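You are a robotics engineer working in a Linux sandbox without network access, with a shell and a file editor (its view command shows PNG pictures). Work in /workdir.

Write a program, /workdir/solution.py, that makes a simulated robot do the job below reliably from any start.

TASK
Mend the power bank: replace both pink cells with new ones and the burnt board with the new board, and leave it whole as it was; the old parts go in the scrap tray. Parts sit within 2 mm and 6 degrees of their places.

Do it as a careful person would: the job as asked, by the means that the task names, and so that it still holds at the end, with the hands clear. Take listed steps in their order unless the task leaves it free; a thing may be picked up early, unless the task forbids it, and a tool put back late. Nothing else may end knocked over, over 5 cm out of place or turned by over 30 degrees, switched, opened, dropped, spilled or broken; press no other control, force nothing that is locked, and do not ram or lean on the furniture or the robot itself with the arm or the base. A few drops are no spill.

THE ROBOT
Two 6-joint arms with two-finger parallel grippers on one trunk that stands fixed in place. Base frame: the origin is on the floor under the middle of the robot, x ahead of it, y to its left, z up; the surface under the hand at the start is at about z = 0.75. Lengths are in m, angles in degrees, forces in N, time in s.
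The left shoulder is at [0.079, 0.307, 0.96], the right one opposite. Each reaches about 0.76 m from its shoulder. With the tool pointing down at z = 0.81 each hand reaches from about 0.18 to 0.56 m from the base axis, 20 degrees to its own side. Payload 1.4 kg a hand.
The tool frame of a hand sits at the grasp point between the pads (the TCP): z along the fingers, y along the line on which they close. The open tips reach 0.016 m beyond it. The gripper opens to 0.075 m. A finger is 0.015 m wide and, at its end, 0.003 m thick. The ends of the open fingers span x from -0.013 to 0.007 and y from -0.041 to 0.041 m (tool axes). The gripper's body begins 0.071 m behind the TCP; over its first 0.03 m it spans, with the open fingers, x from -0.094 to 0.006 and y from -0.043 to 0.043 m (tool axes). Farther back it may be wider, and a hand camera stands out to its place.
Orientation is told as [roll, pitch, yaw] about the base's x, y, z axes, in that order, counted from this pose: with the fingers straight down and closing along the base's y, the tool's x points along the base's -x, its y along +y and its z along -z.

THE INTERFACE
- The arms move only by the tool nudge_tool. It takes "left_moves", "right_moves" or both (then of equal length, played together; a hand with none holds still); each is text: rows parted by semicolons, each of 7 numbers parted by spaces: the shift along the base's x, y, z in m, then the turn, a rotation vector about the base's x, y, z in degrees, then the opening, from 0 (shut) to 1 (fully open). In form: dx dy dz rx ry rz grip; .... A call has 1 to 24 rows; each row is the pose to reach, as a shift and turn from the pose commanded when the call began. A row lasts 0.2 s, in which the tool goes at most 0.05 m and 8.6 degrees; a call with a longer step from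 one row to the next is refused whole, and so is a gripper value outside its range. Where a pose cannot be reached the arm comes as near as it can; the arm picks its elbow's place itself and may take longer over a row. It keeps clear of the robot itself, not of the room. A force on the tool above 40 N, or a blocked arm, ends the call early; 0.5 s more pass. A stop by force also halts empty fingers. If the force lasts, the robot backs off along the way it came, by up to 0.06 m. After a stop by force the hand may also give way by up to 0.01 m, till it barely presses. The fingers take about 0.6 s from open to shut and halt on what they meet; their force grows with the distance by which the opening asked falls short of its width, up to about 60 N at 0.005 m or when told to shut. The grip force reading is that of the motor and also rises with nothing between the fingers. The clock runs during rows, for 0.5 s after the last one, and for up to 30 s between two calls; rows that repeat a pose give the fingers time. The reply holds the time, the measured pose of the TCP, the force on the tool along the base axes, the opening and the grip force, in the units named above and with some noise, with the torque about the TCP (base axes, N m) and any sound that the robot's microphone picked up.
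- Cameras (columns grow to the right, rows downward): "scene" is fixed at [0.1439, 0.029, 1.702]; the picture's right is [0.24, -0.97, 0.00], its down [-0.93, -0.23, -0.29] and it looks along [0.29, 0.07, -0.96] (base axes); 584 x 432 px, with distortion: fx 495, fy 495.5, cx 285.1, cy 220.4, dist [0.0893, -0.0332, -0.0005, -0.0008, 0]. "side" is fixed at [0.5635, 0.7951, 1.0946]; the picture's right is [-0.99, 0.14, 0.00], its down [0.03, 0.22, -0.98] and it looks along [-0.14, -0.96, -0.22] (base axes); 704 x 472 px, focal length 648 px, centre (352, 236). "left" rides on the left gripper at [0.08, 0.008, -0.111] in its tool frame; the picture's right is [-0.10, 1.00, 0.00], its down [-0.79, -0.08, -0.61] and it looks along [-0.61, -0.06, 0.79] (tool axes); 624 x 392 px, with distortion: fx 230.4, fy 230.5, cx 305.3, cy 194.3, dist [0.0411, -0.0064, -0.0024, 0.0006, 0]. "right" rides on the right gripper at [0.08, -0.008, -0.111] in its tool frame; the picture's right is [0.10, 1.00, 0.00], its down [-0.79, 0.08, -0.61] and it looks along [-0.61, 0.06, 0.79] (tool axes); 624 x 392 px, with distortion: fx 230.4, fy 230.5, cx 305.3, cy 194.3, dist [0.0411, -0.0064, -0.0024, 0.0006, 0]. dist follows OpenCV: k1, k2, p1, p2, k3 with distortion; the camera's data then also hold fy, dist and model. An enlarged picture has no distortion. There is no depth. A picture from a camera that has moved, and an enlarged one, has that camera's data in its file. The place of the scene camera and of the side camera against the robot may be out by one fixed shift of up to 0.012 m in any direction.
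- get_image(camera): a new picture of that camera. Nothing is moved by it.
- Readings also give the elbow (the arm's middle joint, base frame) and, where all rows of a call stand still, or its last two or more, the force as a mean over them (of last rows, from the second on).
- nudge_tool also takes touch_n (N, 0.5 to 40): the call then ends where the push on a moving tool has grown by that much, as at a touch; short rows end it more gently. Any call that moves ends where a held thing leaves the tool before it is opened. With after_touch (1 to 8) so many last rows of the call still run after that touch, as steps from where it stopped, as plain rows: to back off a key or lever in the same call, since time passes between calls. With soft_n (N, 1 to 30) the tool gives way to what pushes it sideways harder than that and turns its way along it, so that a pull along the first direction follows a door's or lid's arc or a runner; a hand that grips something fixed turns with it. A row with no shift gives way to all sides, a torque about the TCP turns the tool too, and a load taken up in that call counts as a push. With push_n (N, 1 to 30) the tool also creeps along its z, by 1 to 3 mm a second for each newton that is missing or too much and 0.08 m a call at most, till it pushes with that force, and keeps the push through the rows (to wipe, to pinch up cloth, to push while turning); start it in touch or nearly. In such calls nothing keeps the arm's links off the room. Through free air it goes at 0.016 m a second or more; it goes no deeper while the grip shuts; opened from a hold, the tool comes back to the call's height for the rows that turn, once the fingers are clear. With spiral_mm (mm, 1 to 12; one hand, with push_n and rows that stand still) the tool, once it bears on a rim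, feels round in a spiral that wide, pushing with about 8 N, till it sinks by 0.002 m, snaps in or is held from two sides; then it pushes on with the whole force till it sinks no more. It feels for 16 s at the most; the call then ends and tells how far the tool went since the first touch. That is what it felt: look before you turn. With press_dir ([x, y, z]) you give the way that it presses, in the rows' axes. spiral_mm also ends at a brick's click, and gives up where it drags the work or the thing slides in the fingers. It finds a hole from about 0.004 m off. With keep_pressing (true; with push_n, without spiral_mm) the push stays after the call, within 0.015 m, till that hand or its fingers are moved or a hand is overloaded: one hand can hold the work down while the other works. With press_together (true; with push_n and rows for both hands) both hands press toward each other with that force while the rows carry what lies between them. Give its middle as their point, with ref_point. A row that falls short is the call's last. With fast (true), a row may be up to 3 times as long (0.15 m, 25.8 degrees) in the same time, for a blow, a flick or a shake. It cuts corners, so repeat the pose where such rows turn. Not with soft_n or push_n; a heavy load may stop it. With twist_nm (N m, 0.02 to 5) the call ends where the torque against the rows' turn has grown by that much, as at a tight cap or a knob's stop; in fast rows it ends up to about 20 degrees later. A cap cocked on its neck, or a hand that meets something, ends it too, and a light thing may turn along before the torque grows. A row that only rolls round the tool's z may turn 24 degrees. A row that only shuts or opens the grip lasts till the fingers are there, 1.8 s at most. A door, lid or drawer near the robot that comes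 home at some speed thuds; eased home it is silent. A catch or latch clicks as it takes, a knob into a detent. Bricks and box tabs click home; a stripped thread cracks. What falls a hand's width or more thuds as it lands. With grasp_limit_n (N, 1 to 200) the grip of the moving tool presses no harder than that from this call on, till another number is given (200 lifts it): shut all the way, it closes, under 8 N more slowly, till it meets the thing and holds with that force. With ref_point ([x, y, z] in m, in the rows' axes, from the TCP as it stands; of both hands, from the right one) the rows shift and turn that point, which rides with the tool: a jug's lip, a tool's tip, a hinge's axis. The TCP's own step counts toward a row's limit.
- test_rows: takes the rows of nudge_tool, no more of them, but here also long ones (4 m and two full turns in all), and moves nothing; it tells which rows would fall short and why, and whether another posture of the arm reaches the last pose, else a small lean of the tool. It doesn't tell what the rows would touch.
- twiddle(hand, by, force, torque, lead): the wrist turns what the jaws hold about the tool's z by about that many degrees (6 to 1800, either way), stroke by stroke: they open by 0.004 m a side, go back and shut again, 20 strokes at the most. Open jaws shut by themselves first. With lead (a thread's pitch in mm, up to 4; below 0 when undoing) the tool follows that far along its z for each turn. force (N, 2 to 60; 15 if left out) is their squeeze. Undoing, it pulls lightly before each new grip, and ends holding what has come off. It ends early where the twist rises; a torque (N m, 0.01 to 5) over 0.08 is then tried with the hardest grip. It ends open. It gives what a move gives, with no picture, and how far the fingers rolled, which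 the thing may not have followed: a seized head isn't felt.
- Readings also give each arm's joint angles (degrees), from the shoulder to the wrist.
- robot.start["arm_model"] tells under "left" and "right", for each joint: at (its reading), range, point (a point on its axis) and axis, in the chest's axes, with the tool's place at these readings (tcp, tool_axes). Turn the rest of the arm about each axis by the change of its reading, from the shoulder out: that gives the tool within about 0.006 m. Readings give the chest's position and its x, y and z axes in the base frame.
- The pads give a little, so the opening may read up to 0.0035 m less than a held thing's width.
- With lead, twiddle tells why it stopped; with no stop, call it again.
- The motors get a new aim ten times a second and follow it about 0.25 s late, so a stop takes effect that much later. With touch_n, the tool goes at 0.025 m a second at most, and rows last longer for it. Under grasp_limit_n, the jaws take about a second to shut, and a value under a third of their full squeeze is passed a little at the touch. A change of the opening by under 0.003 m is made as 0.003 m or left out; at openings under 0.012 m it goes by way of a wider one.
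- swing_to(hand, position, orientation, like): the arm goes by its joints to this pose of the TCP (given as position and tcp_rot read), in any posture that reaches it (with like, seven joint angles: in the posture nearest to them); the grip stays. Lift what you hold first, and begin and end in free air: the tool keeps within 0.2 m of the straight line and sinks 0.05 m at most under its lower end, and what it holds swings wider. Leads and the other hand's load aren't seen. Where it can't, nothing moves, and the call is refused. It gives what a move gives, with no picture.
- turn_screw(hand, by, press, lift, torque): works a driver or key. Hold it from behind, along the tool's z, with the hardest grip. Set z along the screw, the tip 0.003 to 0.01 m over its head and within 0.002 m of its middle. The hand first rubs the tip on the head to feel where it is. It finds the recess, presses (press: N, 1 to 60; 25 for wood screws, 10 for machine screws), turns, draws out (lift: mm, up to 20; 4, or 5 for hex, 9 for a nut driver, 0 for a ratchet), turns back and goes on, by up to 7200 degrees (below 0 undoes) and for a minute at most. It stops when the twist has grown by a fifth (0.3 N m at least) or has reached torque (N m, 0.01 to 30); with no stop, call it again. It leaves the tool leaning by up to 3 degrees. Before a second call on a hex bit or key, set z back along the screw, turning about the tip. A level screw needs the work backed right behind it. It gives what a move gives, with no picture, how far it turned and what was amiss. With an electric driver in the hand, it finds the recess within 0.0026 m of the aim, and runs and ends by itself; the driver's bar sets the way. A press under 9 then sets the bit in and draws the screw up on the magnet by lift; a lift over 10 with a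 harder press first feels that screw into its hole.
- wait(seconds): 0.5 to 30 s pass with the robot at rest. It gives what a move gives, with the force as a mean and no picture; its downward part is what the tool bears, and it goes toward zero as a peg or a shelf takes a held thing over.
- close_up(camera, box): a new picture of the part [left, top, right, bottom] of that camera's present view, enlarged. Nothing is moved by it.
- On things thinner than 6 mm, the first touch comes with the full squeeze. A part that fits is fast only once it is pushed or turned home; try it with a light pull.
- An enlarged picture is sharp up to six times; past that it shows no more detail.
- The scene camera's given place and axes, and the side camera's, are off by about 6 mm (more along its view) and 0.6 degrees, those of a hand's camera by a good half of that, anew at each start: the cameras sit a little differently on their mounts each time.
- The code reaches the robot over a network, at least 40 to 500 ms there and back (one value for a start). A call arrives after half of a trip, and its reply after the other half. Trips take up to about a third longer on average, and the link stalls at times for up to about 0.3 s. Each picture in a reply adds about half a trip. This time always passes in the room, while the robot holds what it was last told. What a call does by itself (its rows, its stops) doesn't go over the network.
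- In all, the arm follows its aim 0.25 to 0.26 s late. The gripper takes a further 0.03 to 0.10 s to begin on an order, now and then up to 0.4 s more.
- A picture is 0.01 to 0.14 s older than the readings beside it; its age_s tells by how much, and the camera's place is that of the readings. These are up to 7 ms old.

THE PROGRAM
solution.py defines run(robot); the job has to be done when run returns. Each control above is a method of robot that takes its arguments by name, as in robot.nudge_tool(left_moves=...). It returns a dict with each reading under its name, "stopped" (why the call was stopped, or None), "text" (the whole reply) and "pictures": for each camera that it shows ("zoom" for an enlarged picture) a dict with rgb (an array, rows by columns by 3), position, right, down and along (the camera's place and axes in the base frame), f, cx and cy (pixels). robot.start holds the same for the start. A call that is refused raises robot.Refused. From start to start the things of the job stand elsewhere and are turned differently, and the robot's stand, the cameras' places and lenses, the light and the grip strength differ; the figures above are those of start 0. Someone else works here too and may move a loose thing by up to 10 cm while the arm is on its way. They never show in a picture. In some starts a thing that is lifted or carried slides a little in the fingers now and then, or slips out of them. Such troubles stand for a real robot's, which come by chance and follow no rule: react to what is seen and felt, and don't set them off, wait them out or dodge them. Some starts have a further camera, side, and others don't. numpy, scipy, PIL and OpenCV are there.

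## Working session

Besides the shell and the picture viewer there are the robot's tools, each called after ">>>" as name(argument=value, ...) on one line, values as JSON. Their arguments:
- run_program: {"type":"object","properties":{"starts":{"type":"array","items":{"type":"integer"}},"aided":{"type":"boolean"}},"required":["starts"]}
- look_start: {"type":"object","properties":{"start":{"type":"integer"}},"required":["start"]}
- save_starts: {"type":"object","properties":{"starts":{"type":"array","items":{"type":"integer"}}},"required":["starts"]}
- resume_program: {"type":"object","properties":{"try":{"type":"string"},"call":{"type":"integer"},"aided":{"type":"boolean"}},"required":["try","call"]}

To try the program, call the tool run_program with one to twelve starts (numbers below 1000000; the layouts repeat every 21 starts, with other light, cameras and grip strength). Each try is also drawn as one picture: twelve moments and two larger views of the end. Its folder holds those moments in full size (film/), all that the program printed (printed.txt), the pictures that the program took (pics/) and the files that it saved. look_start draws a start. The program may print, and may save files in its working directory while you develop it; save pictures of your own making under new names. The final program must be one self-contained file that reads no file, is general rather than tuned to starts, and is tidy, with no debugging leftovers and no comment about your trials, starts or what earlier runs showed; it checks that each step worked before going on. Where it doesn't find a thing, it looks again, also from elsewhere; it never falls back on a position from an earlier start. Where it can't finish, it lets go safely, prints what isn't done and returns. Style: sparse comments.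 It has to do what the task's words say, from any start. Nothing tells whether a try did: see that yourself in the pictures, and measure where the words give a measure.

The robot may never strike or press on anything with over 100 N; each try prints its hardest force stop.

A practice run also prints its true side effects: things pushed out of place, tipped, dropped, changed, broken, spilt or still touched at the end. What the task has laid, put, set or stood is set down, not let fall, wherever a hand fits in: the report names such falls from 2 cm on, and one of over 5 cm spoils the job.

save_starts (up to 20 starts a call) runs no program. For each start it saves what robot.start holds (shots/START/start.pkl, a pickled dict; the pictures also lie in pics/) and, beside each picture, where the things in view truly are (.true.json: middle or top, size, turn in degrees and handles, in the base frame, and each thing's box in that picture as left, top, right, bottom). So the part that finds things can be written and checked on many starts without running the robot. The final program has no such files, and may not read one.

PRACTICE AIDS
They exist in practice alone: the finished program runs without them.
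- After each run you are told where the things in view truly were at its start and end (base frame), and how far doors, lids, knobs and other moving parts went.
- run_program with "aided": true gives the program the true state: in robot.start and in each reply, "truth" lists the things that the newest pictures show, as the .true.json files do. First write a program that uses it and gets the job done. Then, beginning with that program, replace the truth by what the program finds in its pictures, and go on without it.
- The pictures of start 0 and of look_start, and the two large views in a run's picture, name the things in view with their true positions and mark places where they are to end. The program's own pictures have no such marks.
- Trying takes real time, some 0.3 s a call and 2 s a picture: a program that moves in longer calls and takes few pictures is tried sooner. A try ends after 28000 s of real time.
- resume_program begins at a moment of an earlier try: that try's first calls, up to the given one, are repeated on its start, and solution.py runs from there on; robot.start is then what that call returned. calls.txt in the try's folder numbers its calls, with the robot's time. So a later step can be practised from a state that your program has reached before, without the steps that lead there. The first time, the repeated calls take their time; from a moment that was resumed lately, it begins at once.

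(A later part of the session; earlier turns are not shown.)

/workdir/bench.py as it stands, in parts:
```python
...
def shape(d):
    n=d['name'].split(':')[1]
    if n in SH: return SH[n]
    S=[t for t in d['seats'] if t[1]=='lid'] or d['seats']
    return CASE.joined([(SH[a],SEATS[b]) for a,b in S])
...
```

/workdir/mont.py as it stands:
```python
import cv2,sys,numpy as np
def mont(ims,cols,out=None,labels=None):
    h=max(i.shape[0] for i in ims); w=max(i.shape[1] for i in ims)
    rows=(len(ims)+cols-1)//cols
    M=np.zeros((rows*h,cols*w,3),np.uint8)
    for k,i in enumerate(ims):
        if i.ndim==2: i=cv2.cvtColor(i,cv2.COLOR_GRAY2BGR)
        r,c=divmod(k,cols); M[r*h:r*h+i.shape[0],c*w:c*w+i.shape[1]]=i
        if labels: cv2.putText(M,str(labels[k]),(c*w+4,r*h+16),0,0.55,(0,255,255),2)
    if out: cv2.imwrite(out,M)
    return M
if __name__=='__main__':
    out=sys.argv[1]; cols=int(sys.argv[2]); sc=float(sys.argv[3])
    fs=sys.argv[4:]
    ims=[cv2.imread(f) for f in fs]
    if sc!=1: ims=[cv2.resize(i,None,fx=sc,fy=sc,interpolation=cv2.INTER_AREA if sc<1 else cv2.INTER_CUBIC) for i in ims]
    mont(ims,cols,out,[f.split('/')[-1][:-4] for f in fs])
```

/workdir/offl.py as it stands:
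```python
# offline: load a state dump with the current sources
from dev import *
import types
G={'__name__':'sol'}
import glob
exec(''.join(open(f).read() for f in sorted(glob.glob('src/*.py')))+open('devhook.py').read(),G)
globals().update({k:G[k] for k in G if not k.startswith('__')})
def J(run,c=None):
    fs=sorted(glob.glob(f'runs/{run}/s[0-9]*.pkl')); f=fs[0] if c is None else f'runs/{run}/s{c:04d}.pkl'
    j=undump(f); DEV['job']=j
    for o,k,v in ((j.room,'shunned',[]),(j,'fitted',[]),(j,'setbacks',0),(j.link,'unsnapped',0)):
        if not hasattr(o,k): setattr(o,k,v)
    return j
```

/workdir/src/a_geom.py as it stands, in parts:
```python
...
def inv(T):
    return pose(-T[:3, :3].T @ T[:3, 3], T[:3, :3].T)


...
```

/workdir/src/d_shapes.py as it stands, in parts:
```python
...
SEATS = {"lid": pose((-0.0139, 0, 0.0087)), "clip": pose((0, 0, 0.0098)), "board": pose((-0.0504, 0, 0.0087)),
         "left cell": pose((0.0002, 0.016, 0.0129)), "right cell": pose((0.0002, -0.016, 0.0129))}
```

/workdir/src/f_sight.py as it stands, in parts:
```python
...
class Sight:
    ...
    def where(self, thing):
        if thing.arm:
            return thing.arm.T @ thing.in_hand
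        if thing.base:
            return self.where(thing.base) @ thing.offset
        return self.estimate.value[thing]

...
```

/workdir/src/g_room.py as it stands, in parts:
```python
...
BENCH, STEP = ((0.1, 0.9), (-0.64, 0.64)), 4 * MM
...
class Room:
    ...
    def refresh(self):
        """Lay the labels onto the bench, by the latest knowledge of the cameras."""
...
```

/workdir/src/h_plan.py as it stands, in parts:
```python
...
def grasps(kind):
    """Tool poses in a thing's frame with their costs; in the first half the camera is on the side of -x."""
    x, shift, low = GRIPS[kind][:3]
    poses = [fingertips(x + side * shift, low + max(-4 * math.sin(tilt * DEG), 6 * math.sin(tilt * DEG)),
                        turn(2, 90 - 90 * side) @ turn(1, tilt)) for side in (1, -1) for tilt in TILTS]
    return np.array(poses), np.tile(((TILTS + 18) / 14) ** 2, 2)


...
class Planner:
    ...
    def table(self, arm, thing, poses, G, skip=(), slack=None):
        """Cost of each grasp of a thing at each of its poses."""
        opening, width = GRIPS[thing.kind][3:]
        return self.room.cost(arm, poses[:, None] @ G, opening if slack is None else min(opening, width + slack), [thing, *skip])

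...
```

>>> run_program(starts=[0,1,2,3,5,6,7,8,10,11], aided=true)

```text
start 0: the program ran to its end; ended at 911 s after 647 calls; force stops 0; side effects: none; picture: runs/034_start0/film.png
truly, at the start (base frame, m): power bank case middle [0.455, -0.157, 0.763], turned -107.0 degrees; new board middle [0.521, 0.118, 0.766], turned -146.0 degrees; new green cell middle [0.629, 0.052, 0.759], turned 116.0 degrees; new green cell middle [0.519, -0.003, 0.759], turned 127.0 degrees; white power bank lid middle [0.46, -0.144, 0.768], turned -107.0 degrees; burnt board middle [0.471, -0.108, 0.763], turned -107.0 degrees; scrap tray top [0.368, -0.04, 0.754], turned -66.0 degrees; large water bottle middle [0.366, -0.395, 0.907], turned -95.0 degrees; red scrap tray middle [0.368, -0.04, 0.765], turned -66.0 degrees; clear swing hood middle [0.474, -0.575, 0.943], turned to -0.0 degrees (shut 0.0, open 72.0); white glue spreader middle [0.629, -0.29, 0.753], turned -127.0 degrees; blue swing-hood box middle [0.482, -0.583, 0.912], turned -135.0 degrees; tall black gift box lid middle [0.563, -0.543, 0.946], turned -135.0 degrees; tall black gift box middle [0.563, -0.543, 0.92], turned -135.0 degrees; warmer switch middle [0.637, -0.051, 0.783], slid to -0.0 (shut 0.0, open 0.016); white spares tray middle [0.547, 0.15, 0.756], turned -146.0 degrees
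truly, at the end (base frame, m): power bank case middle [0.317, -0.185, 0.763], turned -60.0 degrees; new board middle [0.292, -0.141, 0.763], turned -61.0 degrees; new green cell middle [0.303, -0.193, 0.763], turned -60.0 degrees; new green cell middle [0.331, -0.177, 0.763], turned -60.0 degrees; yellow cell clip middle [0.393, -0.097, 0.761], turned -76.0 degrees; white power bank lid middle [0.445, -0.161, 0.759], turned -44.0 degrees; pink cell middle [0.413, -0.05, 0.763], turned -76.0 degrees; pink cell middle [0.319, -0.068, 0.763], turned -75.0 degrees; burnt board middle [0.38, -0.059, 0.758], turned 18.0 degrees; scrap tray top [0.368, -0.062, 0.754], turned -75.0 degrees; blue bottle cap middle [0.366, -0.395, 1.061], turned -95.0 degrees; large water bottle middle [0.366, -0.395, 0.907], turned -95.0 degrees; clear swing hood middle [0.474, -0.575, 0.943], turned to -0.0 degrees (shut 0.0, open 72.0); blue swing-hood box middle [0.482, -0.583, 0.912], turned -135.0 degrees; tall black gift box lid middle [0.563, -0.543, 0.946], turned -135.0 degrees; white lotion bottle cap middle [0.482, -0.68, 1.048], turned -108.0 degrees
truly, parts that move: clear swing hood turns from 0 (shut) to 72 (open) degrees: -0 at the start, -0 to -0 on the way, -0 at the end; warmer switch slides from 0 (shut) to 16 (open) mm: -0 at the start, -0 to -0 on the way, -0 at the end
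troubles 6 calls 647 pics 160 real 663 cpu 62

start 1: the program ran to its end; ended at 926 s after 605 calls; force stops 0; side effects: none; picture: runs/034_start1/film.png
truly, at the start (base frame, m): power bank case middle [0.493, 0.057, 0.763], turned -110.0 degrees; new board middle [0.467, 0.175, 0.766], turned -90.0 degrees; new green cell middle [0.404, -0.022, 0.759], turned -117.0 degrees; new green cell middle [0.518, 0.341, 0.759], turned -25.0 degrees; white power bank lid middle [0.498, 0.07, 0.768], turned -110.0 degrees; burnt board middle [0.511, 0.105, 0.763], turned -110.0 degrees; scrap tray top [0.517, -0.083, 0.754], turned 92.0 degrees; white spares tray middle [0.455, 0.215, 0.756], turned -90.0 degrees; red scrap tray middle [0.517, -0.083, 0.765], turned 92.0 degrees; warmer switch middle [0.637, 0.164, 0.783], slid to -0.0 (shut 0.0, open 0.016)
truly, at the end (base frame, m): power bank case middle [0.488, 0.06, 0.763], turned -112.0 degrees; new board middle [0.507, 0.107, 0.763], turned -111.0 degrees; new green cell middle [0.473, 0.066, 0.763], turned -111.0 degrees; new green cell middle [0.503, 0.054, 0.763], turned -111.0 degrees; white power bank lid middle [0.493, 0.073, 0.768], turned -111.0 degrees; pink cell middle [0.534, -0.071, 0.763], turned 3.0 degrees; pink cell middle [0.534, -0.103, 0.763], turned 2.0 degrees; burnt board middle [0.489, -0.089, 0.758], turned 3.0 degrees; scrap tray top [0.518, -0.084, 0.754], turned 92.0 degrees; white spares tray middle [0.455, 0.215, 0.756], turned -90.0 degrees; blue bottle cap middle [0.688, -0.271, 1.061], turned -50.0 degrees
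truly, parts that move: warmer switch slides from 0 (shut) to 16 (open) mm: -0 at the start, -0 to -0 on the way, -0 at the end
troubles 0 calls 605 pics 158 real 661 cpu 56

start 2: the program ran to its end; ended at 1075 s after 640 calls; force stops 0; side effects: none; picture: runs/034_start2/film.png
truly, at the start (base frame, m): power bank case middle [0.376, -0.005, 0.763], turned -123.0 degrees; new board middle [0.374, 0.157, 0.766], turned -112.0 degrees; new green cell middle [0.463, 0.18, 0.759], turned -121.0 degrees; new green cell middle [0.494, 0.058, 0.759], turned -37.0 degrees; white power bank lid middle [0.384, 0.006, 0.768], turned -123.0 degrees; burnt board middle [0.404, 0.037, 0.763], turned -123.0 degrees; scrap tray top [0.355, -0.165, 0.754], turned -90.0 degrees; red scrap tray middle [0.355, -0.165, 0.765], turned -90.0 degrees; white spares tray middle [0.377, 0.198, 0.756], turned -112.0 degrees; large water bottle middle [0.588, -0.321, 0.907], turned -50.0 degrees; blue bottle cap middle [0.588, -0.321, 1.061], turned -50.0 degrees; warmer switch middle [0.537, 0.114, 0.783], slid to -0.0 (shut 0.0, open 0.016); screen warmer middle [0.62, 0.18, 0.785], turned -90.0 degrees
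truly, at the end (base frame, m): power bank case middle [0.382, 0.002, 0.763], turned -122.0 degrees; new board middle [0.409, 0.046, 0.763], turned -123.0 degrees; new green cell middle [0.368, 0.011, 0.763], turned -122.0 degrees; new green cell middle [0.396, -0.006, 0.763], turned -122.0 degrees; yellow cell clip middle [0.382, 0.002, 0.767], turned -123.0 degrees; white power bank lid middle [0.39, 0.014, 0.768], turned -122.0 degrees; pink cell middle [0.355, -0.173, 0.763], turned -75.0 degrees; pink cell middle [0.316, -0.17, 0.763], turned -89.0 degrees; burnt board middle [0.396, -0.166, 0.758], turned 0.0 degrees; scrap tray top [0.356, -0.166, 0.754], turned -90.0 degrees; blue bottle cap middle [0.588, -0.321, 1.061], turned -50.0 degrees; large water bottle middle [0.588, -0.321, 0.907], turned -50.0 degrees; clear beaker middle [0.545, 0.455, 0.853], turned -90.0 degrees; white spares tray middle [0.377, 0.198, 0.756], turned -112.0 degrees; red scrap tray middle [0.356, -0.166, 0.765], turned -90.0 degrees; antistatic brush middle [0.468, 0.549, 0.804], turned -86.0 degrees
truly, parts that move: warmer switch slides from 0 (shut) to 16 (open) mm: -0 at the start, -0 to -0 on the way, -0 at the end
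troubles 1 calls 640 pics 173 real 736 cpu 68

start 3: the program ran to its end; ended at 724 s after 529 calls; force stops 0; side effects: none; picture: runs/034_start3/film.png
truly, at the start (base frame, m): power bank case middle [0.305, 0.038, 0.763], turned -100.0 degrees; new board middle [0.377, 0.202, 0.766], turned -112.0 degrees; new green cell middle [0.367, 0.317, 0.763], turned 39.0 degrees; new green cell middle [0.452, 0.077, 0.759], turned -78.0 degrees; white power bank lid middle [0.308, 0.051, 0.768], turned -100.0 degrees; burnt board middle [0.314, 0.088, 0.763], turned -100.0 degrees; scrap tray top [0.305, -0.115, 0.754], turned -90.0 degrees; white spares tray middle [0.381, 0.244, 0.756], turned -112.0 degrees; red scrap tray middle [0.305, -0.115, 0.765], turned -90.0 degrees; warmer switch middle [0.487, 0.164, 0.783], slid to -0.0 (shut 0.0, open 0.016); screen warmer middle [0.57, 0.23, 0.785], turned -90.0 degrees; blue opening pick middle [0.488, 0.385, 0.75], turned -81.0 degrees; blue opening pick middle [0.529, 0.386, 0.75], turned -100.0 degrees; clear beaker middle [0.495, 0.505, 0.853], turned -90.0 degrees; blue bottle cap middle [0.538, -0.271, 1.061], turned -50.0 degrees; large water bottle middle [0.538, -0.271, 0.907], turned -50.0 degrees
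truly, at the end (base frame, m): power bank case middle [0.303, 0.041, 0.763], turned -101.0 degrees; new board middle [0.312, 0.092, 0.763], turned -101.0 degrees; new green cell middle [0.318, 0.038, 0.763], turned -101.0 degrees; new green cell middle [0.286, 0.044, 0.763], turned -101.0 degrees; white power bank lid middle [0.305, 0.055, 0.768], turned -100.0 degrees; pink cell middle [0.285, -0.124, 0.763], turned -90.0 degrees; pink cell middle [0.335, -0.119, 0.763], turned -90.0 degrees; burnt board middle [0.314, -0.11, 0.758], turned 0.0 degrees; scrap tray top [0.307, -0.118, 0.754], turned -90.0 degrees; blue bottle cap middle [0.538, -0.271, 1.061], turned -50.0 degrees; large water bottle middle [0.538, -0.271, 0.907], turned -50.0 degrees; clear beaker middle [0.495, 0.505, 0.853], turned -90.0 degrees; white spares tray middle [0.381, 0.244, 0.756], turned -112.0 degrees; red scrap tray middle [0.307, -0.118, 0.765], turned -90.0 degrees; antistatic brush middle [0.418, 0.599, 0.804], turned -86.0 degrees; blue opening pick middle [0.488, 0.385, 0.75], turned -81.0 degrees
truly, parts that move: warmer switch slides from 0 (shut) to 16 (open) mm: -0 at the start, -0 to -0 on the way, -0 at the end
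troubles 0 calls 529 pics 137 real 561 cpu 55

start 5: the program ran to its end; ended at 1027 s after 698 calls; force stops 0; side effects: none; picture: runs/034_start5/film.png
truly, at the start (base frame, m): power bank case middle [0.444, -0.125, 0.763], turned 178.0 degrees; new board middle [0.527, 0.183, 0.766], turned -131.0 degrees; new green cell middle [0.582, 0.08, 0.759], turned 164.0 degrees; new green cell middle [0.632, 0.134, 0.759], turned -23.0 degrees; white power bank lid middle [0.458, -0.125, 0.768], turned 178.0 degrees; burnt board middle [0.494, -0.127, 0.763], turned 178.0 degrees; scrap tray top [0.392, 0.08, 0.754], turned -154.0 degrees; blue bottle cap middle [0.366, -0.325, 1.061], turned -95.0 degrees; large water bottle middle [0.366, -0.325, 0.907], turned -95.0 degrees; clear swing hood middle [0.473, -0.505, 0.943], turned to -0.0 degrees (shut 0.0, open 72.0); blue swing-hood box middle [0.482, -0.512, 0.912], turned -135.0 degrees; tall black gift box lid middle [0.563, -0.472, 0.946], turned -135.0 degrees; tall black gift box middle [0.563, -0.472, 0.92], turned -135.0 degrees; red scrap tray middle [0.392, 0.08, 0.765], turned -154.0 degrees; white glue spreader middle [0.629, -0.22, 0.753], turned -127.0 degrees; white spares tray middle [0.544, 0.221, 0.756], turned -131.0 degrees
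truly, at the end (base frame, m): power bank case middle [0.442, -0.113, 0.763], turned 178.0 degrees; new board middle [0.493, -0.115, 0.763], turned 178.0 degrees; new green cell middle [0.441, -0.129, 0.763], turned 177.0 degrees; new green cell middle [0.442, -0.097, 0.763], turned 177.0 degrees; white power bank lid middle [0.456, -0.113, 0.768], turned 177.0 degrees; pink cell middle [0.412, 0.075, 0.763], turned -63.0 degrees; pink cell middle [0.375, 0.054, 0.763], turned -64.0 degrees; burnt board middle [0.373, 0.105, 0.758], turned -63.0 degrees; scrap tray top [0.393, 0.08, 0.754], turned -154.0 degrees; blue bottle cap middle [0.366, -0.325, 1.061], turned -95.0 degrees; large water bottle middle [0.366, -0.325, 0.907], turned -95.0 degrees; clear swing hood middle [0.473, -0.505, 0.943], turned to -0.0 degrees (shut 0.0, open 72.0); white lotion bottle cap middle [0.482, -0.609, 1.048], turned -108.0 degrees; blue swing-hood box middle [0.482, -0.512, 0.912], turned -135.0 degrees; steel wristwatch middle [0.35, -0.615, 0.899], turned -107.0 degrees; tall black gift box lid middle [0.563, -0.472, 0.946], turned -135.0 degrees
truly, parts that move: clear swing hood turns from 0 (shut) to 72 (open) degrees: -0 at the start, -0 to -0 on the way, -0 at the end; watch bracelet end turns from 0 (shut) to 100 (open) degrees: -0 at the start, -0 to -0 on the way, -0 at the end; warmer switch slides from 0 (shut) to 16 (open) mm: -0 at the start, -0 to -0 on the way, -0 at the end
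troubles 2 calls 698 pics 168 real 738 cpu 65

start 6: the program ran to its end; ended at 916 s after 644 calls; force stops 0; side effects: none; picture: runs/034_start6/film.png
truly, at the start (base frame, m): power bank case middle [0.523, -0.149, 0.763], turned -100.0 degrees; new board middle [0.62, 0.11, 0.766], turned -144.0 degrees; new green cell middle [0.469, 0.116, 0.759], turned -133.0 degrees; new green cell middle [0.618, -0.069, 0.759], turned -55.0 degrees; white power bank lid middle [0.525, -0.135, 0.768], turned -100.0 degrees; burnt board middle [0.532, -0.098, 0.763], turned -100.0 degrees; scrap tray top [0.426, -0.041, 0.754], turned 126.0 degrees; blue bottle cap middle [0.436, -0.325, 1.061], turned -95.0 degrees; large water bottle middle [0.436, -0.325, 0.907], turned -95.0 degrees; red scrap tray middle [0.426, -0.041, 0.765], turned 126.0 degrees; clear swing hood middle [0.544, -0.505, 0.943], turned to -0.0 degrees (shut 0.0, open 72.0); blue swing-hood box middle [0.552, -0.512, 0.912], turned -135.0 degrees
truly, at the end (base frame, m): power bank case middle [0.502, -0.149, 0.763], turned -101.0 degrees; new board middle [0.512, -0.099, 0.763], turned -100.0 degrees; new green cell middle [0.518, -0.152, 0.763], turned -101.0 degrees; new green cell middle [0.486, -0.146, 0.763], turned -101.0 degrees; white power bank lid middle [0.505, -0.135, 0.768], turned -101.0 degrees; pink cell middle [0.456, -0.032, 0.763], turned -39.0 degrees; pink cell middle [0.425, -0.055, 0.763], turned -54.0 degrees; burnt board middle [0.398, -0.067, 0.758], turned -144.0 degrees; scrap tray top [0.428, -0.042, 0.754], turned 126.0 degrees; blue bottle cap middle [0.436, -0.325, 1.061], turned -95.0 degrees; large water bottle middle [0.436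, -0.325, 0.907], turned -95.0 degrees; clear swing hood middle [0.544, -0.505, 0.943], turned to -0.0 degrees (shut 0.0, open 72.0); steel wristwatch middle [0.42, -0.615, 0.899], turned -107.0 degrees; white lotion bottle cap middle [0.553, -0.609, 1.048], turned -108.0 degrees; blue swing-hood box middle [0.552, -0.512, 0.912], turned -135.0 degrees; watch bracelet end middle [0.451, -0.624, 0.897], turned to -0.0 degrees (shut 0.0, open 100.0)
truly, parts that move: clear swing hood turns from 0 (shut) to 72 (open) degrees: -0 at the start, -0 to -0 on the way, -0 at the end; watch bracelet end turns from 0 (shut) to 100 (open) degrees: -0 at the start, -0 to -0 on the way, -0 at the end; warmer switch slides from 0 (shut) to 16 (open) mm: -0 at the start, -0 to -0 on the way, -0 at the end
troubles 0 calls 644 pics 154 real 680 cpu 65

start 7: the program ran to its end; ended at 847 s after 606 calls; force stops 0; side effects: none; picture: runs/034_start7/film.png
truly, at the start (base frame, m): power bank case middle [0.364, -0.06, 0.763], turned -72.0 degrees; new board middle [0.394, 0.13, 0.766], turned -86.0 degrees; new green cell middle [0.585, -0.128, 0.759], turned -151.0 degrees; new green cell middle [0.268, 0.153, 0.759], turned 97.0 degrees; white power bank lid middle [0.359, -0.047, 0.768], turned -72.0 degrees; burnt board middle [0.348, -0.012, 0.763], turned -72.0 degrees; scrap tray top [0.355, -0.215, 0.754], turned -90.0 degrees; red scrap tray middle [0.355, -0.215, 0.765], turned -90.0 degrees; white spares tray middle [0.379, 0.169, 0.756], turned -86.0 degrees; warmer switch middle [0.537, 0.064, 0.783], slid to -0.0 (shut 0.0, open 0.016); large water bottle middle [0.588, -0.371, 0.907], turned -50.0 degrees; screen warmer middle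 [0.62, 0.13, 0.785], turned -90.0 degrees; blue opening pick middle [0.539, 0.285, 0.75], turned -81.0 degrees; blue opening pick middle [0.579, 0.286, 0.75], turned -100.0 degrees; clear beaker middle [0.545, 0.405, 0.853], turned -90.0 degrees; blue opening pick middle [0.619, 0.286, 0.75], turned -95.0 degrees
truly, at the end (base frame, m): power bank case middle [0.358, -0.057, 0.763], turned -71.0 degrees; new board middle [0.341, -0.009, 0.763], turned -72.0 degrees; new green cell middle [0.342, -0.062, 0.763], turned -71.0 degrees; new green cell middle [0.373, -0.052, 0.763], turned -72.0 degrees; white power bank lid middle [0.353, -0.044, 0.768], turned -71.0 degrees; pink cell middle [0.338, -0.22, 0.763], turned -90.0 degrees; pink cell middle [0.396, -0.22, 0.763], turned -90.0 degrees; burnt board middle [0.371, -0.215, 0.758], turned 0.0 degrees; scrap tray top [0.358, -0.215, 0.754], turned -90.0 degrees; blue bottle cap middle [0.588, -0.371, 1.061], turned -50.0 degrees; red scrap tray middle [0.358, -0.215, 0.765], turned -90.0 degrees; clear beaker middle [0.545, 0.405, 0.853], turned -90.0 degrees; large water bottle middle [0.588, -0.371, 0.907], turned -50.0 degrees; antistatic brush middle [0.468, 0.499, 0.804], turned -86.0 degrees; white spares tray middle [0.379, 0.169, 0.756], turned -86.0 degrees
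truly, parts that move: warmer switch slides from 0 (shut) to 16 (open) mm: -0 at the start, -0 to -0 on the way, -0 at the end
troubles 1 calls 606 pics 154 real 606 cpu 57

start 8: the program ran to its end; ended at 1031 s after 750 calls; force stops 0; side effects: none; picture: runs/034_start8/film.png
truly, at the start (base frame, m): power bank case middle [0.383, -0.085, 0.763], turned -144.0 degrees; new board middle [0.375, 0.048, 0.766], turned -90.0 degrees; new green cell middle [0.482, 0.102, 0.759], turned -25.0 degrees; new green cell middle [0.402, 0.265, 0.759], turned 160.0 degrees; white power bank lid middle [0.395, -0.076, 0.768], turned -144.0 degrees; burnt board middle [0.425, -0.055, 0.763], turned -144.0 degrees; scrap tray top [0.535, -0.17, 0.754], turned -172.0 degrees; white spares tray middle [0.363, 0.088, 0.756], turned -90.0 degrees; red scrap tray middle [0.535, -0.17, 0.765], turned -172.0 degrees; warmer switch middle [0.587, 0.064, 0.783], slid to -0.0 (shut 0.0, open 0.016); blue bottle cap middle [0.638, -0.371, 1.061], turned -50.0 degrees; large water bottle middle [0.638, -0.371, 0.907], turned -50.0 degrees
truly, at the end (base frame, m): power bank case middle [0.408, -0.089, 0.763], turned -142.0 degrees; new board middle [0.448, -0.058, 0.763], turned -143.0 degrees; new green cell middle [0.398, -0.076, 0.763], turned -143.0 degrees; new green cell middle [0.418, -0.102, 0.763], turned -143.0 degrees; white power bank lid middle [0.419, -0.08, 0.768], turned -142.0 degrees; pink cell middle [0.541, -0.157, 0.763], turned 8.0 degrees; pink cell middle [0.549, -0.197, 0.763], turned 8.0 degrees; burnt board middle [0.533, -0.131, 0.758], turned 98.0 degrees; scrap tray top [0.536, -0.17, 0.754], turned -172.0 degrees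; blue bottle cap middle [0.638, -0.371, 1.061], turned -50.0 degrees; antistatic brush middle [0.518, 0.499, 0.804], turned -86.0 degrees; large water bottle middle [0.638, -0.371, 0.907], turned -50.0 degrees; clear beaker middle [0.595, 0.405, 0.853], turned -90.0 degrees
truly, parts that move: warmer switch slides from 0 (shut) to 16 (open) mm: -0 at the start, -0 to -0 on the way, -0 at the end
troubles 0 calls 750 pics 187 real 734 cpu 68

start 10: the program ran to its end; ended at 1157 s after 707 calls; force stops 0; side effects: none; picture: runs/034_start10/film.png
truly, at the start (base frame, m): power bank case middle [0.461, -0.065, 0.763], turned -79.0 degrees; new board middle [0.495, 0.056, 0.766], turned -83.0 degrees; new green cell middle [0.597, 0.2, 0.759], turned 167.0 degrees; new green cell middle [0.606, 0.088, 0.759], turned -60.0 degrees; white power bank lid middle [0.458, -0.052, 0.768], turned -79.0 degrees; burnt board middle [0.451, -0.015, 0.763], turned -79.0 degrees; scrap tray top [0.635, -0.092, 0.754], turned -38.0 degrees; white spares tray middle [0.478, 0.095, 0.756], turned -83.0 degrees; red scrap tray middle [0.635, -0.092, 0.765], turned -38.0 degrees; antistatic brush middle [0.618, 0.499, 0.804], turned -86.0 degrees
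truly, at the end (base frame, m): power bank case middle [0.46, -0.065, 0.763], turned -78.0 degrees; new board middle [0.45, -0.015, 0.763], turned -79.0 degrees; new green cell middle [0.476, -0.062, 0.763], turned -78.0 degrees; new green cell middle [0.444, -0.068, 0.763], turned -78.0 degrees; white power bank lid middle [0.457, -0.051, 0.768], turned -78.0 degrees; pink cell middle [0.661, -0.088, 0.763], turned 51.0 degrees; pink cell middle [0.638, -0.07, 0.763], turned 51.0 degrees; burnt board middle [0.621, -0.117, 0.758], turned 52.0 degrees; scrap tray top [0.637, -0.091, 0.754], turned -38.0 degrees
truly, parts that move: warmer switch slides from 0 (shut) to 16 (open) mm: -0 at the start, -0 to -0 on the way, -0 at the end
troubles 6 calls 707 pics 177 real 751 cpu 60

start 11: the program ran to its end; ended at 884 s after 596 calls; force stops 0; side effects: none; picture: runs/034_start11/film.png
truly, at the start (base frame, m): power bank case middle [0.329, -0.01, 0.763], turned -128.0 degrees; new board middle [0.38, 0.169, 0.766], turned -79.0 degrees; new green cell middle [0.416, 0.331, 0.759], turned 14.0 degrees; new green cell middle [0.498, 0.155, 0.759], turned 67.0 degrees; white power bank lid middle [0.338, 0.001, 0.768], turned -128.0 degrees; burnt board middle [0.361, 0.03, 0.763], turned -128.0 degrees; scrap tray top [0.507, -0.031, 0.754], turned -107.0 degrees; white spares tray middle [0.36, 0.206, 0.756], turned -79.0 degrees; warmer switch middle [0.537, 0.164, 0.783], slid to -0.0 (shut 0.0, open 0.016); red scrap tray middle [0.507, -0.031, 0.765], turned -107.0 degrees; blue bottle cap middle [0.588, -0.271, 1.061], turned -50.0 degrees; screen warmer middle [0.62, 0.23, 0.785], turned -90.0 degrees; large water bottle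 middle [0.588, -0.271, 0.907], turned -50.0 degrees; blue opening pick middle [0.539, 0.385, 0.75], turned -81.0 degrees; blue opening pick middle [0.579, 0.386, 0.75], turned -100.0 degrees
truly, at the end (base frame, m): power bank case middle [0.332, -0.005, 0.763], turned -129.0 degrees; new board middle [0.364, 0.035, 0.763], turned -130.0 degrees; new green cell middle [0.319, 0.006, 0.763], turned -129.0 degrees; new green cell middle [0.344, -0.015, 0.763], turned -129.0 degrees; white power bank lid middle [0.341, 0.006, 0.768], turned -129.0 degrees; pink cell middle [0.531, -0.022, 0.763], turned -16.0 degrees; pink cell middle [0.523, -0.053, 0.763], turned -17.0 degrees; burnt board middle [0.481, -0.024, 0.758], turned -17.0 degrees; scrap tray top [0.508, -0.032, 0.754], turned -107.0 degrees; blue bottle cap middle [0.588, -0.271, 1.061], turned -50.0 degrees; large water bottle middle [0.588, -0.271, 0.907], turned -50.0 degrees; white spares tray middle [0.36, 0.206, 0.756], turned -79.0 degrees; clear beaker middle [0.545, 0.505, 0.853], turned -90.0 degrees
truly, parts that move: warmer switch slides from 0 (shut) to 16 (open) mm: -0 at the start, -0 to -0 on the way, -0 at the end
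troubles 2 calls 596 pics 154 real 667 cpu 55
```

```bash
cd /workdir; ./sm 034
```

```text
== runs/034_start0: 17 picks, 3 puts
316:  !! c555 the cell clip is not to be seen
318:FIND c555 cell clip
331:  !! c577 the fingers do not get down beside the cell clip
343:  !! c600 the fingers missed the cell clip
350:  !! c607 the cell clip is not to be seen
352:FIND c607 cell clip
363:  !! c621 the fingers do not get down beside the cell clip
374:  !! c642 the fingers do not get down beside the cell clip
== runs/034_start1: 10 picks, 5 puts
154:PUSH_AGAIN c270 new cell
== runs/034_start2: 12 picks, 5 puts
153:PUSH_AGAIN c246 new cell
234:  !! c392 the fingers missed the burnt board
283:FIND c480 new board
== runs/034_start3: 10 picks, 5 puts
== runs/034_start5: 15 picks, 5 puts
80:  !! c141 the left arm was stopped: out of reach
92:  !! c159 the left arm was stopped: out of reach
== runs/034_start6: 13 picks, 5 puts
== runs/034_start7: 12 picks, 5 puts
258:  !! c459 something is in the way of the burnt board
== runs/034_start8: 16 picks, 5 puts
== runs/034_start10: 14 picks, 5 puts
43:  !! c74 no hand can take the lid where it has to go
45:  !! c75 no hand can take the lid where it has to go
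47:  !! c75 no hand can take the lid where it has to go
49:LAY_ASIDE c75 lid
104:  !! c187 no hand can take the pink cell where it has to go
106:  !! c188 no hand can take the pink cell where it has to go
108:  !! c188 no hand can take the pink cell where it has to go
110:LAY_ASIDE c188 pink cell
== runs/034_start11: 11 picks, 5 puts
111:  !! c192 the right arm was stopped: out of reach
230:  !! c393 the fingers missed the burnt board
```

```bash
cd /workdir; cp -r src snap/034; ./lg 034_start0 1 400 | grep -n "^[A-Z]\|!!" | grep -v HOLD | sed -n 1,32p | cut -c1-120; sed -n 310,345p runs/034_start0/log.txt | cut -c1-130
```

```text
1:PICK_UP c27 power bank [right cost 0.7 B tilt -10 roll 0 last [ 310. -185.] -60]
5:SET_DOWN c47 power bank  
10:PULL_OUT c60 lid [left cost 2.6 A tilt -30 roll 0 mat [ 420. -180.] -60]
19:SET_DOWN c102 lid  
26:PULL_OUT c118 cell clip [left cost 4.9 A tilt -40 roll 0 mat [ 520. -100.] -30]
36:SET_DOWN c158 cell clip  
42:PULL_OUT c173 pink cell [left cost 3.2 A tilt -35 roll 0 last [388. -20.] -66]
52:SET_DOWN c211 pink cell  scrap tray
58:PICK_UP c228 new cell [right cost 1.0 A tilt -18 roll -10 last [ 326. -174.] -61]
63:PUT_IN c251 new cell left cell
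71:PULL_OUT c276 pink cell [left cost 5.0 A tilt -35 roll 0 last [337. -49.] -67]
80:SET_DOWN c318 pink cell  scrap tray
86:PICK_UP c334 new cell [left cost 12.1 B tilt -30 roll -10 mat [ 260. -260.] 90]
90:SET_DOWN c350 new cell  
96:PICK_UP c364 new cell [right cost 0.0 A tilt -18 roll 0 last [ 298. -191.] -62]
101:PUT_IN c388 new cell right cell
109:PULL_OUT c413 burnt board [left cost 0.6 A tilt -25 roll 0 last [371. -45.] 23]
118:SET_DOWN c451 burnt board  scrap tray
124:PICK_UP c468 new board [left cost 11.1 B tilt -18 roll 0 mat [480.  -0.] 105]
128:SET_DOWN c487 new board  
133:PICK_UP c503 new board [right cost 0.0 A tilt -18 roll 0 last [ 285. -139.] -61]
138:PUT_IN c524 new board board
147:PICK_UP c551 cell clip [left cost 20.6 A tilt -18 roll 0 last [ 311. -184.] -60]
150:  !! c555 the cell clip is not to be seen
151:RECOVER c555
152:FIND c555 cell clip
153:PICK_UP c557 cell clip [right cost 8.6 A tilt -35 roll 0 last [ 311. -184.] -60]
157:  !! c577 the fingers do not get down beside the cell clip
158:RECOVER c577
159:PICK_UP c580 cell clip [right cost 13.8 A tilt -18 roll 0 last [ 311. -184.] -61]
164:  !! c600 the fingers missed the cell clip
165:RECOVER c600
   TRUE [-0.  0.  0.] yaw -1 tilt 0
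PICK_UP c551 cell clip [left cost 20.6 A tilt -18 roll 0 last [ 311. -184.] -60]
  way right cost 0.0 top 370
  way left cost 0.0 top 361
    f146 l m:cell clip 0.10 8 [ 2.7 8.5 -0.6 0.1 0. -4.7]
    f147 l m:cell clip 0.08 10 [-14.5 3.4 -0.6 0. 0.1 -7.1]
  !! c555 the cell clip is not to be seen
RECOVER c555
FIND c555 cell clip
    f148 l spot:cell clip 0.57 41 [-6.3 9.5 6.1 -0.6 -6.3 6.2]
    f149 l spot:cell clip 0.57 41 [-6.3 9.5 6.1 -0.6 -6.3 6.2]
    f150 l spot:cell clip 0.57 41 [-6.3 9.5 6.1 -0.6 -6.3 6.2]
PICK_UP c557 cell clip [right cost 8.6 A tilt -35 roll 0 last [ 311. -184.] -60]
  way left cost 0.0 top 369
  way right cost 0.0 top 367
    wait
    f151 r m:cell clip 0.77 64 [ 1.4 1.8 3.7 -10.4 -14.2 12.1]
    f152 r m:cell clip 0.77 49 [-0.8 -0.9 0.9 -5.8 -3.4 -6.3]
    f153 r m:cell clip 0.78 47 [-0.8 -3.1 1.6 -3. -1.7 -3.6]
    f154 r m:cell clip 0.77 43 [-2.5 -3.4 1.4 -2.4 -1.9 -4. ]
  down [ 4.6 -4.2 4.8 -1.1 -1.2 -0.3] q [ 42. 22. 138. -18. 93. -29.] F [-0.4 -0.1 -3.5]
  !! c577 the fingers do not get down beside the cell clip
RECOVER c577
PICK_UP c580 cell clip [right cost 13.8 A tilt -18 roll 0 last [ 311. -184.] -61]
  way right cost 0.0 top 88
    wait
    f155 r m:cell clip 0.83 89 [-2. -2.1 1.1 2.9 -2.3 1.1]
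    f156 r m:cell clip 0.81 71 [ 0.1 -0.6 0.6 2.6 -1.9 -0. ]
    f157 r m:cell clip 0.81 68 [-0.4 0.7 0.5 2.4 -1.4 0.3]
    f158 r m:cell clip 0.83 69 [-0.5 0.5 -0.2 2.1 -1. 0.4]
  down [ 2. -1.8 3.7 -0.4 -0.6 0.1] q [ 46. 26. 124. 6. 101. -25.] F [ 0.2 -0.1 -3.5]
  grip 0 -> 0.0
  grip 64 -> 63.2
  !! c600 the fingers missed the cell clip
RECOVER c600
PICK_UP c603 cell clip [right cost 16.7 A tilt -0 roll 0 last [ 311. -184.] -61]
```

View /workdir/runs/034_start0/film.png

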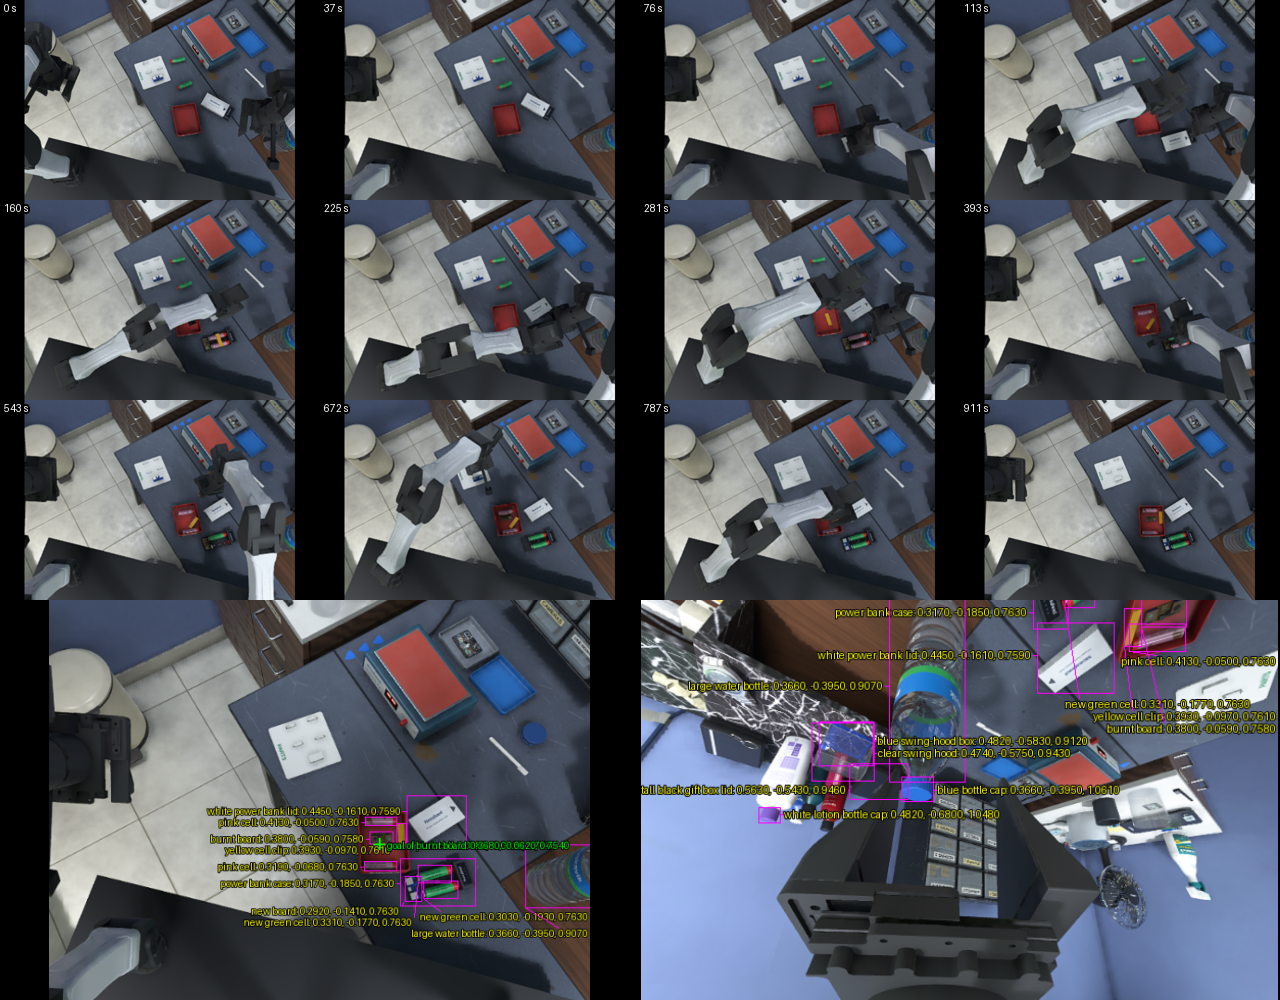

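```bash
cd /workdir; grep -A18 "SET_DOWN c158" runs/034_start0/log.txt | cut -c1-130; cat fm.py; ls runs/034_start0/film
```

```text
SET_DOWN c158 cell clip  
  way right cost 0.5 top 375
  way left cost 0.0 top 83
  down [ 6. 1.5 1.7 0.1 -1.5 -0.1] q [ 45. 34. 120. -15. 78. -9.] F [ 1. -1.7 -4. ]
  press 4 z 2.0 -> z 2.2 over 29
  grip 60 -> 60.0
    f47 l m:cell clip 0.84 113 [ 0.6 -0.4 3.8 -0.2 -0.3 0.4]
PULL_OUT c173 pink cell [left cost 3.2 A tilt -35 roll 0 last [388. -20.] -66]
HOLD_CASE c173 right  
  way left cost 0.0 top 366
  way right cost 0.1 top 374
    f48 r m:power bank 0.80 333 [ 0.6 -2.5 1.7 -0.1 -0. 0.1]
    f49 r m:power bank 0.83 337 [ 0. -1.3 1. -0.2 0. -0.1]
  down [-0.5 0.3 -1.5 0.2 -0.1 -0.3] q [ 4. 36. 107. 48. 67. -26.] F [-0.2 0.6 -2.3]
  press 18  -> [ 2.1 -1.6 -2.6 -0.4 -0.5 0.2] over 36
  way left cost 0.0 top 360
    f50 l m:power bank 0.88 320 [-0.3 2. 1.4 0.4 0.2 -0.4]
    f51 l m:power bank 0.83 453 [-0.2 1. 0.3 0.3 0.3 0.1]
    f52 l m:power bank 0.83 504 [ 0.5 1. -0.5 0.2 0.1 0.1]
import sys,cv2
from mont import mont
run=sys.argv[1]; cols=int(sys.argv[2]); sc=float(sys.argv[3]); ids=[]
for a in sys.argv[4:]:
    if '-' in a: x,y=a.split('-'); ids+=range(int(x),int(y)+1)
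    else: ids.append(int(a))
ims=[cv2.imread(f'runs/{run}/f{i:04d}.jpg') for i in ids]
mont([cv2.resize(i,(int(624*sc),int(i.shape[0]*624*sc/i.shape[1])),interpolation=cv2.INTER_AREA) for i in ims if i is not None],cols,'v/a.png')
00_0s.png
01_37s.png
02_76s.png
03_113s.png
04_160s.png
05_225s.png
06_281s.png
07_393s.png
08_543s.png
09_672s.png
10_787s.png
11_911s.png
```

```bash
cd /workdir; sed -n 227,236p runs/034_start2/log.txt | cut -c1-130; sed -n 276,288p runs/034_start2/log.txt | cut -c1-130; echo; sed -n 223,231p runs/034_start11/log.txt | cut -c1-130;  sed -n 106,111p runs/034_start11/log.txt | cut -c1-220; echo; sed -n 72,80p runs/034_start5/log.txt | cut -c1-220; echo; sed -n 250,270p runs/034_start7/log.txt | cut -c1-130; echo;  ./lg 034_start10 1 22 | grep -v way
```

```text
    f119 l m:power bank 0.73 420 [-0. 1. -0.1 0.4 0.2 -0.1]
    f120 l m:power bank 0.72 408 [ 0.1 0.7 -0.2 0.3 0.1 -0.1]
    wait
    f121 l m:power bank 0.70 389 [ 0.8 0.9 -0.4 0.2 0.1 0.1]
  down [-0.5 1.5 -0.6 0.2 -0.2 -0.1] q [ 27. 47. 87. 48. 54. -94.] F [-0. 0. -0.3]
  grip 0 -> 50.5
  grip 56 -> 55.7
  !! c392 the fingers missed the burnt board
RECOVER c392
PULL_OUT c396 burnt board [left cost 12.4 A tilt -18 roll 0 mat [420. -80.] -105]
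    f138 r m:scrap tray 0.84 82 [ 5. 5.7 -2.7 -0.2 0.1 -0.5]
    f139 r held:burnt board 0.44 60 [ 1. -0.3 -1.6 -1.2 0.1 -1.6]
    f140 r held:burnt board 0.33 47 [ 5.2 0.7 2. -0.3 -0.7 -0.3]
    f141 r m:scrap tray 0.85 96 [-0.3 1.3 -1.3 -0.5 0.1 0.2]
  down [ 0.9 0.7 0.8 0. -0.2 0. ] q [ 23. 26. 126. 7. 98. 22.] F [ 2.4 0.8 -7.2]
  press 4 z 4.3 -> z 4.3 over 16
  grip 52 -> 52.2
FIND c480 new board
    f142 r spot:new board 0.15 30 [-9.6 -5. -0.3 1.8 1.1 15.2]
    f143 r spot:new board 0.06 10 [ 1.6 -2.1 3.4 -0.3 -0. -2.7]
    f144 r spot:new board 0.25 29 [ 3.5 -7.4 -2.6 -2.1 11.7 11. ]
    f145 r spot:new board 0.11 15 [ 2.2 -0.8 2.2 0.7 1.2 6.2]
    f146 r spot:new board 0.13 12 [-11.2 7.5 -0.3 7.2 5.5 -7.7]

    wait
    f107 l m:power bank 0.78 486 [ 0. 0.8 -0.1 0.3 0.1 0. ]
    f108 l m:power bank 0.81 469 [ 0.2 0.6 -0.2 0.3 -0. 0. ]
    f109 l m:power bank 0.78 431 [-0. -0.2 -0.1 0.2 -0. -0. ]
  down [-0.4 -1.2 -1.5 -0.4 -0.1 -0. ] q [ 34. 44. 92. 51. 60. -99.] F [ 0. -0.4 -1.3]
  grip 0 -> 50.5
  grip 56 -> 56.4
  !! c393 the fingers missed the burnt board
RECOVER c393
    f57 l m:power bank 0.83 420 [0.4 0.1 0.2 0.1 0.1 0.1]
  down [ 0.5 0.1 0.7 0.1 -0.1 -0.1] q [ 38. 47. 88. 49. 55. -94.] F [-0.1 -0.5 -1.5]
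  grip 0 -> 16.8
  >> c188 nudge_tool  heard: pop
  >> c191 nudge_tool  right hand out of reach, approached as far as the arm can: row 4 (row 4: the arm would meet the other arm; short by 0.006 m and 1.0 degrees)
  !! c192 the right arm was stopped: out of reach

  way left cost 0.0 top 373
  way right cost 0.0 top 388
    f38 r m:power bank 0.79 390 [0.6 6.3 2.1 0.1 0.1 0.5]
    f39 r m:power bank 0.80 390 [-1.7 2.1 0.7 -0. 0.1 0.2]
  down [ 0.2 2.9 -0.9 1. -0. 0.1] q [ 24. 22. 143. -19. 81. 76.] F [ 1.1 1.3 -2.6]
  press 18  -> [-4.4 -2.8 -4.7 -0.6 1. -0. ] over 101
  way left cost 0.0 top 362
  >> c140 nudge_tool  left hand out of reach, approached as far as the arm can: row 8 (row 8: joint 4 at its end (1 is at the shoulder); short by 0.009 m and 2.0 degrees)
  !! c141 the left arm was stopped: out of reach

  way right cost 0.0 top 81
    wait
    f115 r held:burnt board 0.47 73 [-1.1 -0.9 -0.8 -1.2 -0.8 -1.8]
    f116 r held:burnt board 0.49 68 [-0.5 -0.5 -2.1 -0.5 14.1 -0.4]
    f117 r m:scrap tray 0.86 127 [ 5.5 5.1 -0.8 0.1 0.5 -0.2]
    f118 r held:burnt board 0.60 82 [ 0. -0.9 0.7 -0.9 0.7 -1.5]
    f119 r m:scrap tray 0.87 122 [-0.7 1.4 -0.4 -0.1 0.3 0.2]
  down [ 3.2 1.6 16.9 0.3 -0.6 -0.1] q [ 18. 11. 145. -7. 98. 17.] F [ 2.8 0.4 -5.8]
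  !! c459 something is in the way of the burnt board
RECOVER c459
SET_DOWN c462 burnt board  scrap tray
  way right cost 0.0 top 73
    f120 r held:burnt board 0.30 41 [-3.3 -0.4 -0.2 0.6 1.3 1.2]
    f121 r held:burnt board 0.43 49 [-2.9 -0.2 9.1 -0.1 -0.1 -0.1]
    f122 r m:scrap tray 0.85 103 [ 0.7 -0.4 -0.4 0.1 0.2 -0.1]
    f123 r held:burnt board 0.54 74 [ 0.6 -0.2 0.2 0.2 0.6 0.8]
    f124 r held:burnt board 0.35 57 [ 0.2 4.1 -1.4 -0.9 9.5 -1.4]
    f125 r m:scrap tray 0.87 124 [ 0. 0.4 -0.6 0. 0.2 0. ]
  down [ 3.1 0.8 1.2 0.2 -0.8 -0. ] q [ 18. 15. 145. -12. 98. 16.] F [ 4.2 1.1 -10.1]
  press 4 z 4.8 -> z 4.9 over 19
  grip 52 -> 52.4

PULL_OUT c28 lid [left cost 3.9 A tilt -25 roll 0 mat [480. 240.] 0]
HOLD_CASE c28 right  
  down [ 0.2 0.2 -0.6 0.4 0.1 -0.2] q [11. 61. 63. 56. 54. -1.] F [ 0.2 0.9 -2. ]
  press 18  -> [ 0. -1.6 -3.9 -0.4 -0.4 0.1] over 69
  down [ 2. 0.3 1.4 0.3 -0.4 -0. ] q [ 40. 55. 69. 34. 75. -35.] F [ 0.1 0. -0.2]
  grip 0 -> 57.0
  >> c68 nudge_tool  heard: pop
  !! c74 no hand can take the lid where it has to go
RECOVER c74
  !! c75 no hand can take the lid where it has to go
RECOVER c75
  !! c75 no hand can take the lid where it has to go
RECOVER c75
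LAY_ASIDE c75 lid
SET_DOWN c75 lid  
  down [ 1. -0.4 -1.3 0.2 -0.2 -0.1] q [ 13. 35. 110. 9. 95. 11.] F [ 1.4 -0.3 -2.9]
  press 4 z -1.2 -> z -1.6 over 19
  grip 67 -> 67.2
```

```bash
cd /workdir; cat > t9.py <<'E'
from offl import *
j=J('034_start10',74); p=j.planner; lid=j.lid; r=j.room; r.refresh()
print(j.sight.where(j.case)[:3,3], j.sight.where(lid)[:3,3], r.bottle)
spots,b=p.spots(lid,500); print(len(spots), b.min() if len(b) else None)
G_,l=grasps('lid'); arm=lid.arm
print(p.table(arm,lid,spots,inv(lid.in_hand)[None],(),10).min())
print([p.table(a,lid,(j.sight.where(j.case)@SEATS['lid'])[None],G_,[j.case],10).min() for a in p.arms])
print([p.table(a,lid,spots,G_).min() for a in p.arms])
im=np.zeros(r.bare.shape+(3,),np.uint8); im[r.bare>0]=(90,90,90); im[r.layers[0][0]<0,1]=200; im[r.layers[1][0]<0,2]=255; im[r.layers[2][0]<0,0]=160
for T in spots: cv2.circle(im,tuple(int(v) for v in ((T[:2,3]-r.ground[0,0,:2])/STEP)[::-1]),1,(255,255,255))
im=cv2.resize(im[::-1,::-1],None,fx=2,fy=2,interpolation=0)
import glob
f=sorted(glob.glob('runs/034_start10/pics/*scene.png'))[-1]; print(f)
cv2.imwrite('v/a.png',np.hstack([im,cv2.resize(cv2.imread(f),(540,im.shape[0]))]))
E
python3 t9.py
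```

```text
[ 0.5 -0.1  0.8] [ 0.5 -0.1  0.8] [ 0.7 -0.4  0.8]
500 0.0
156.60620559709938
[np.float64(0.0), np.float64(0.0)]
[np.float64(0.0), np.float64(0.0)]
runs/034_start10/pics/013_scene.png
```

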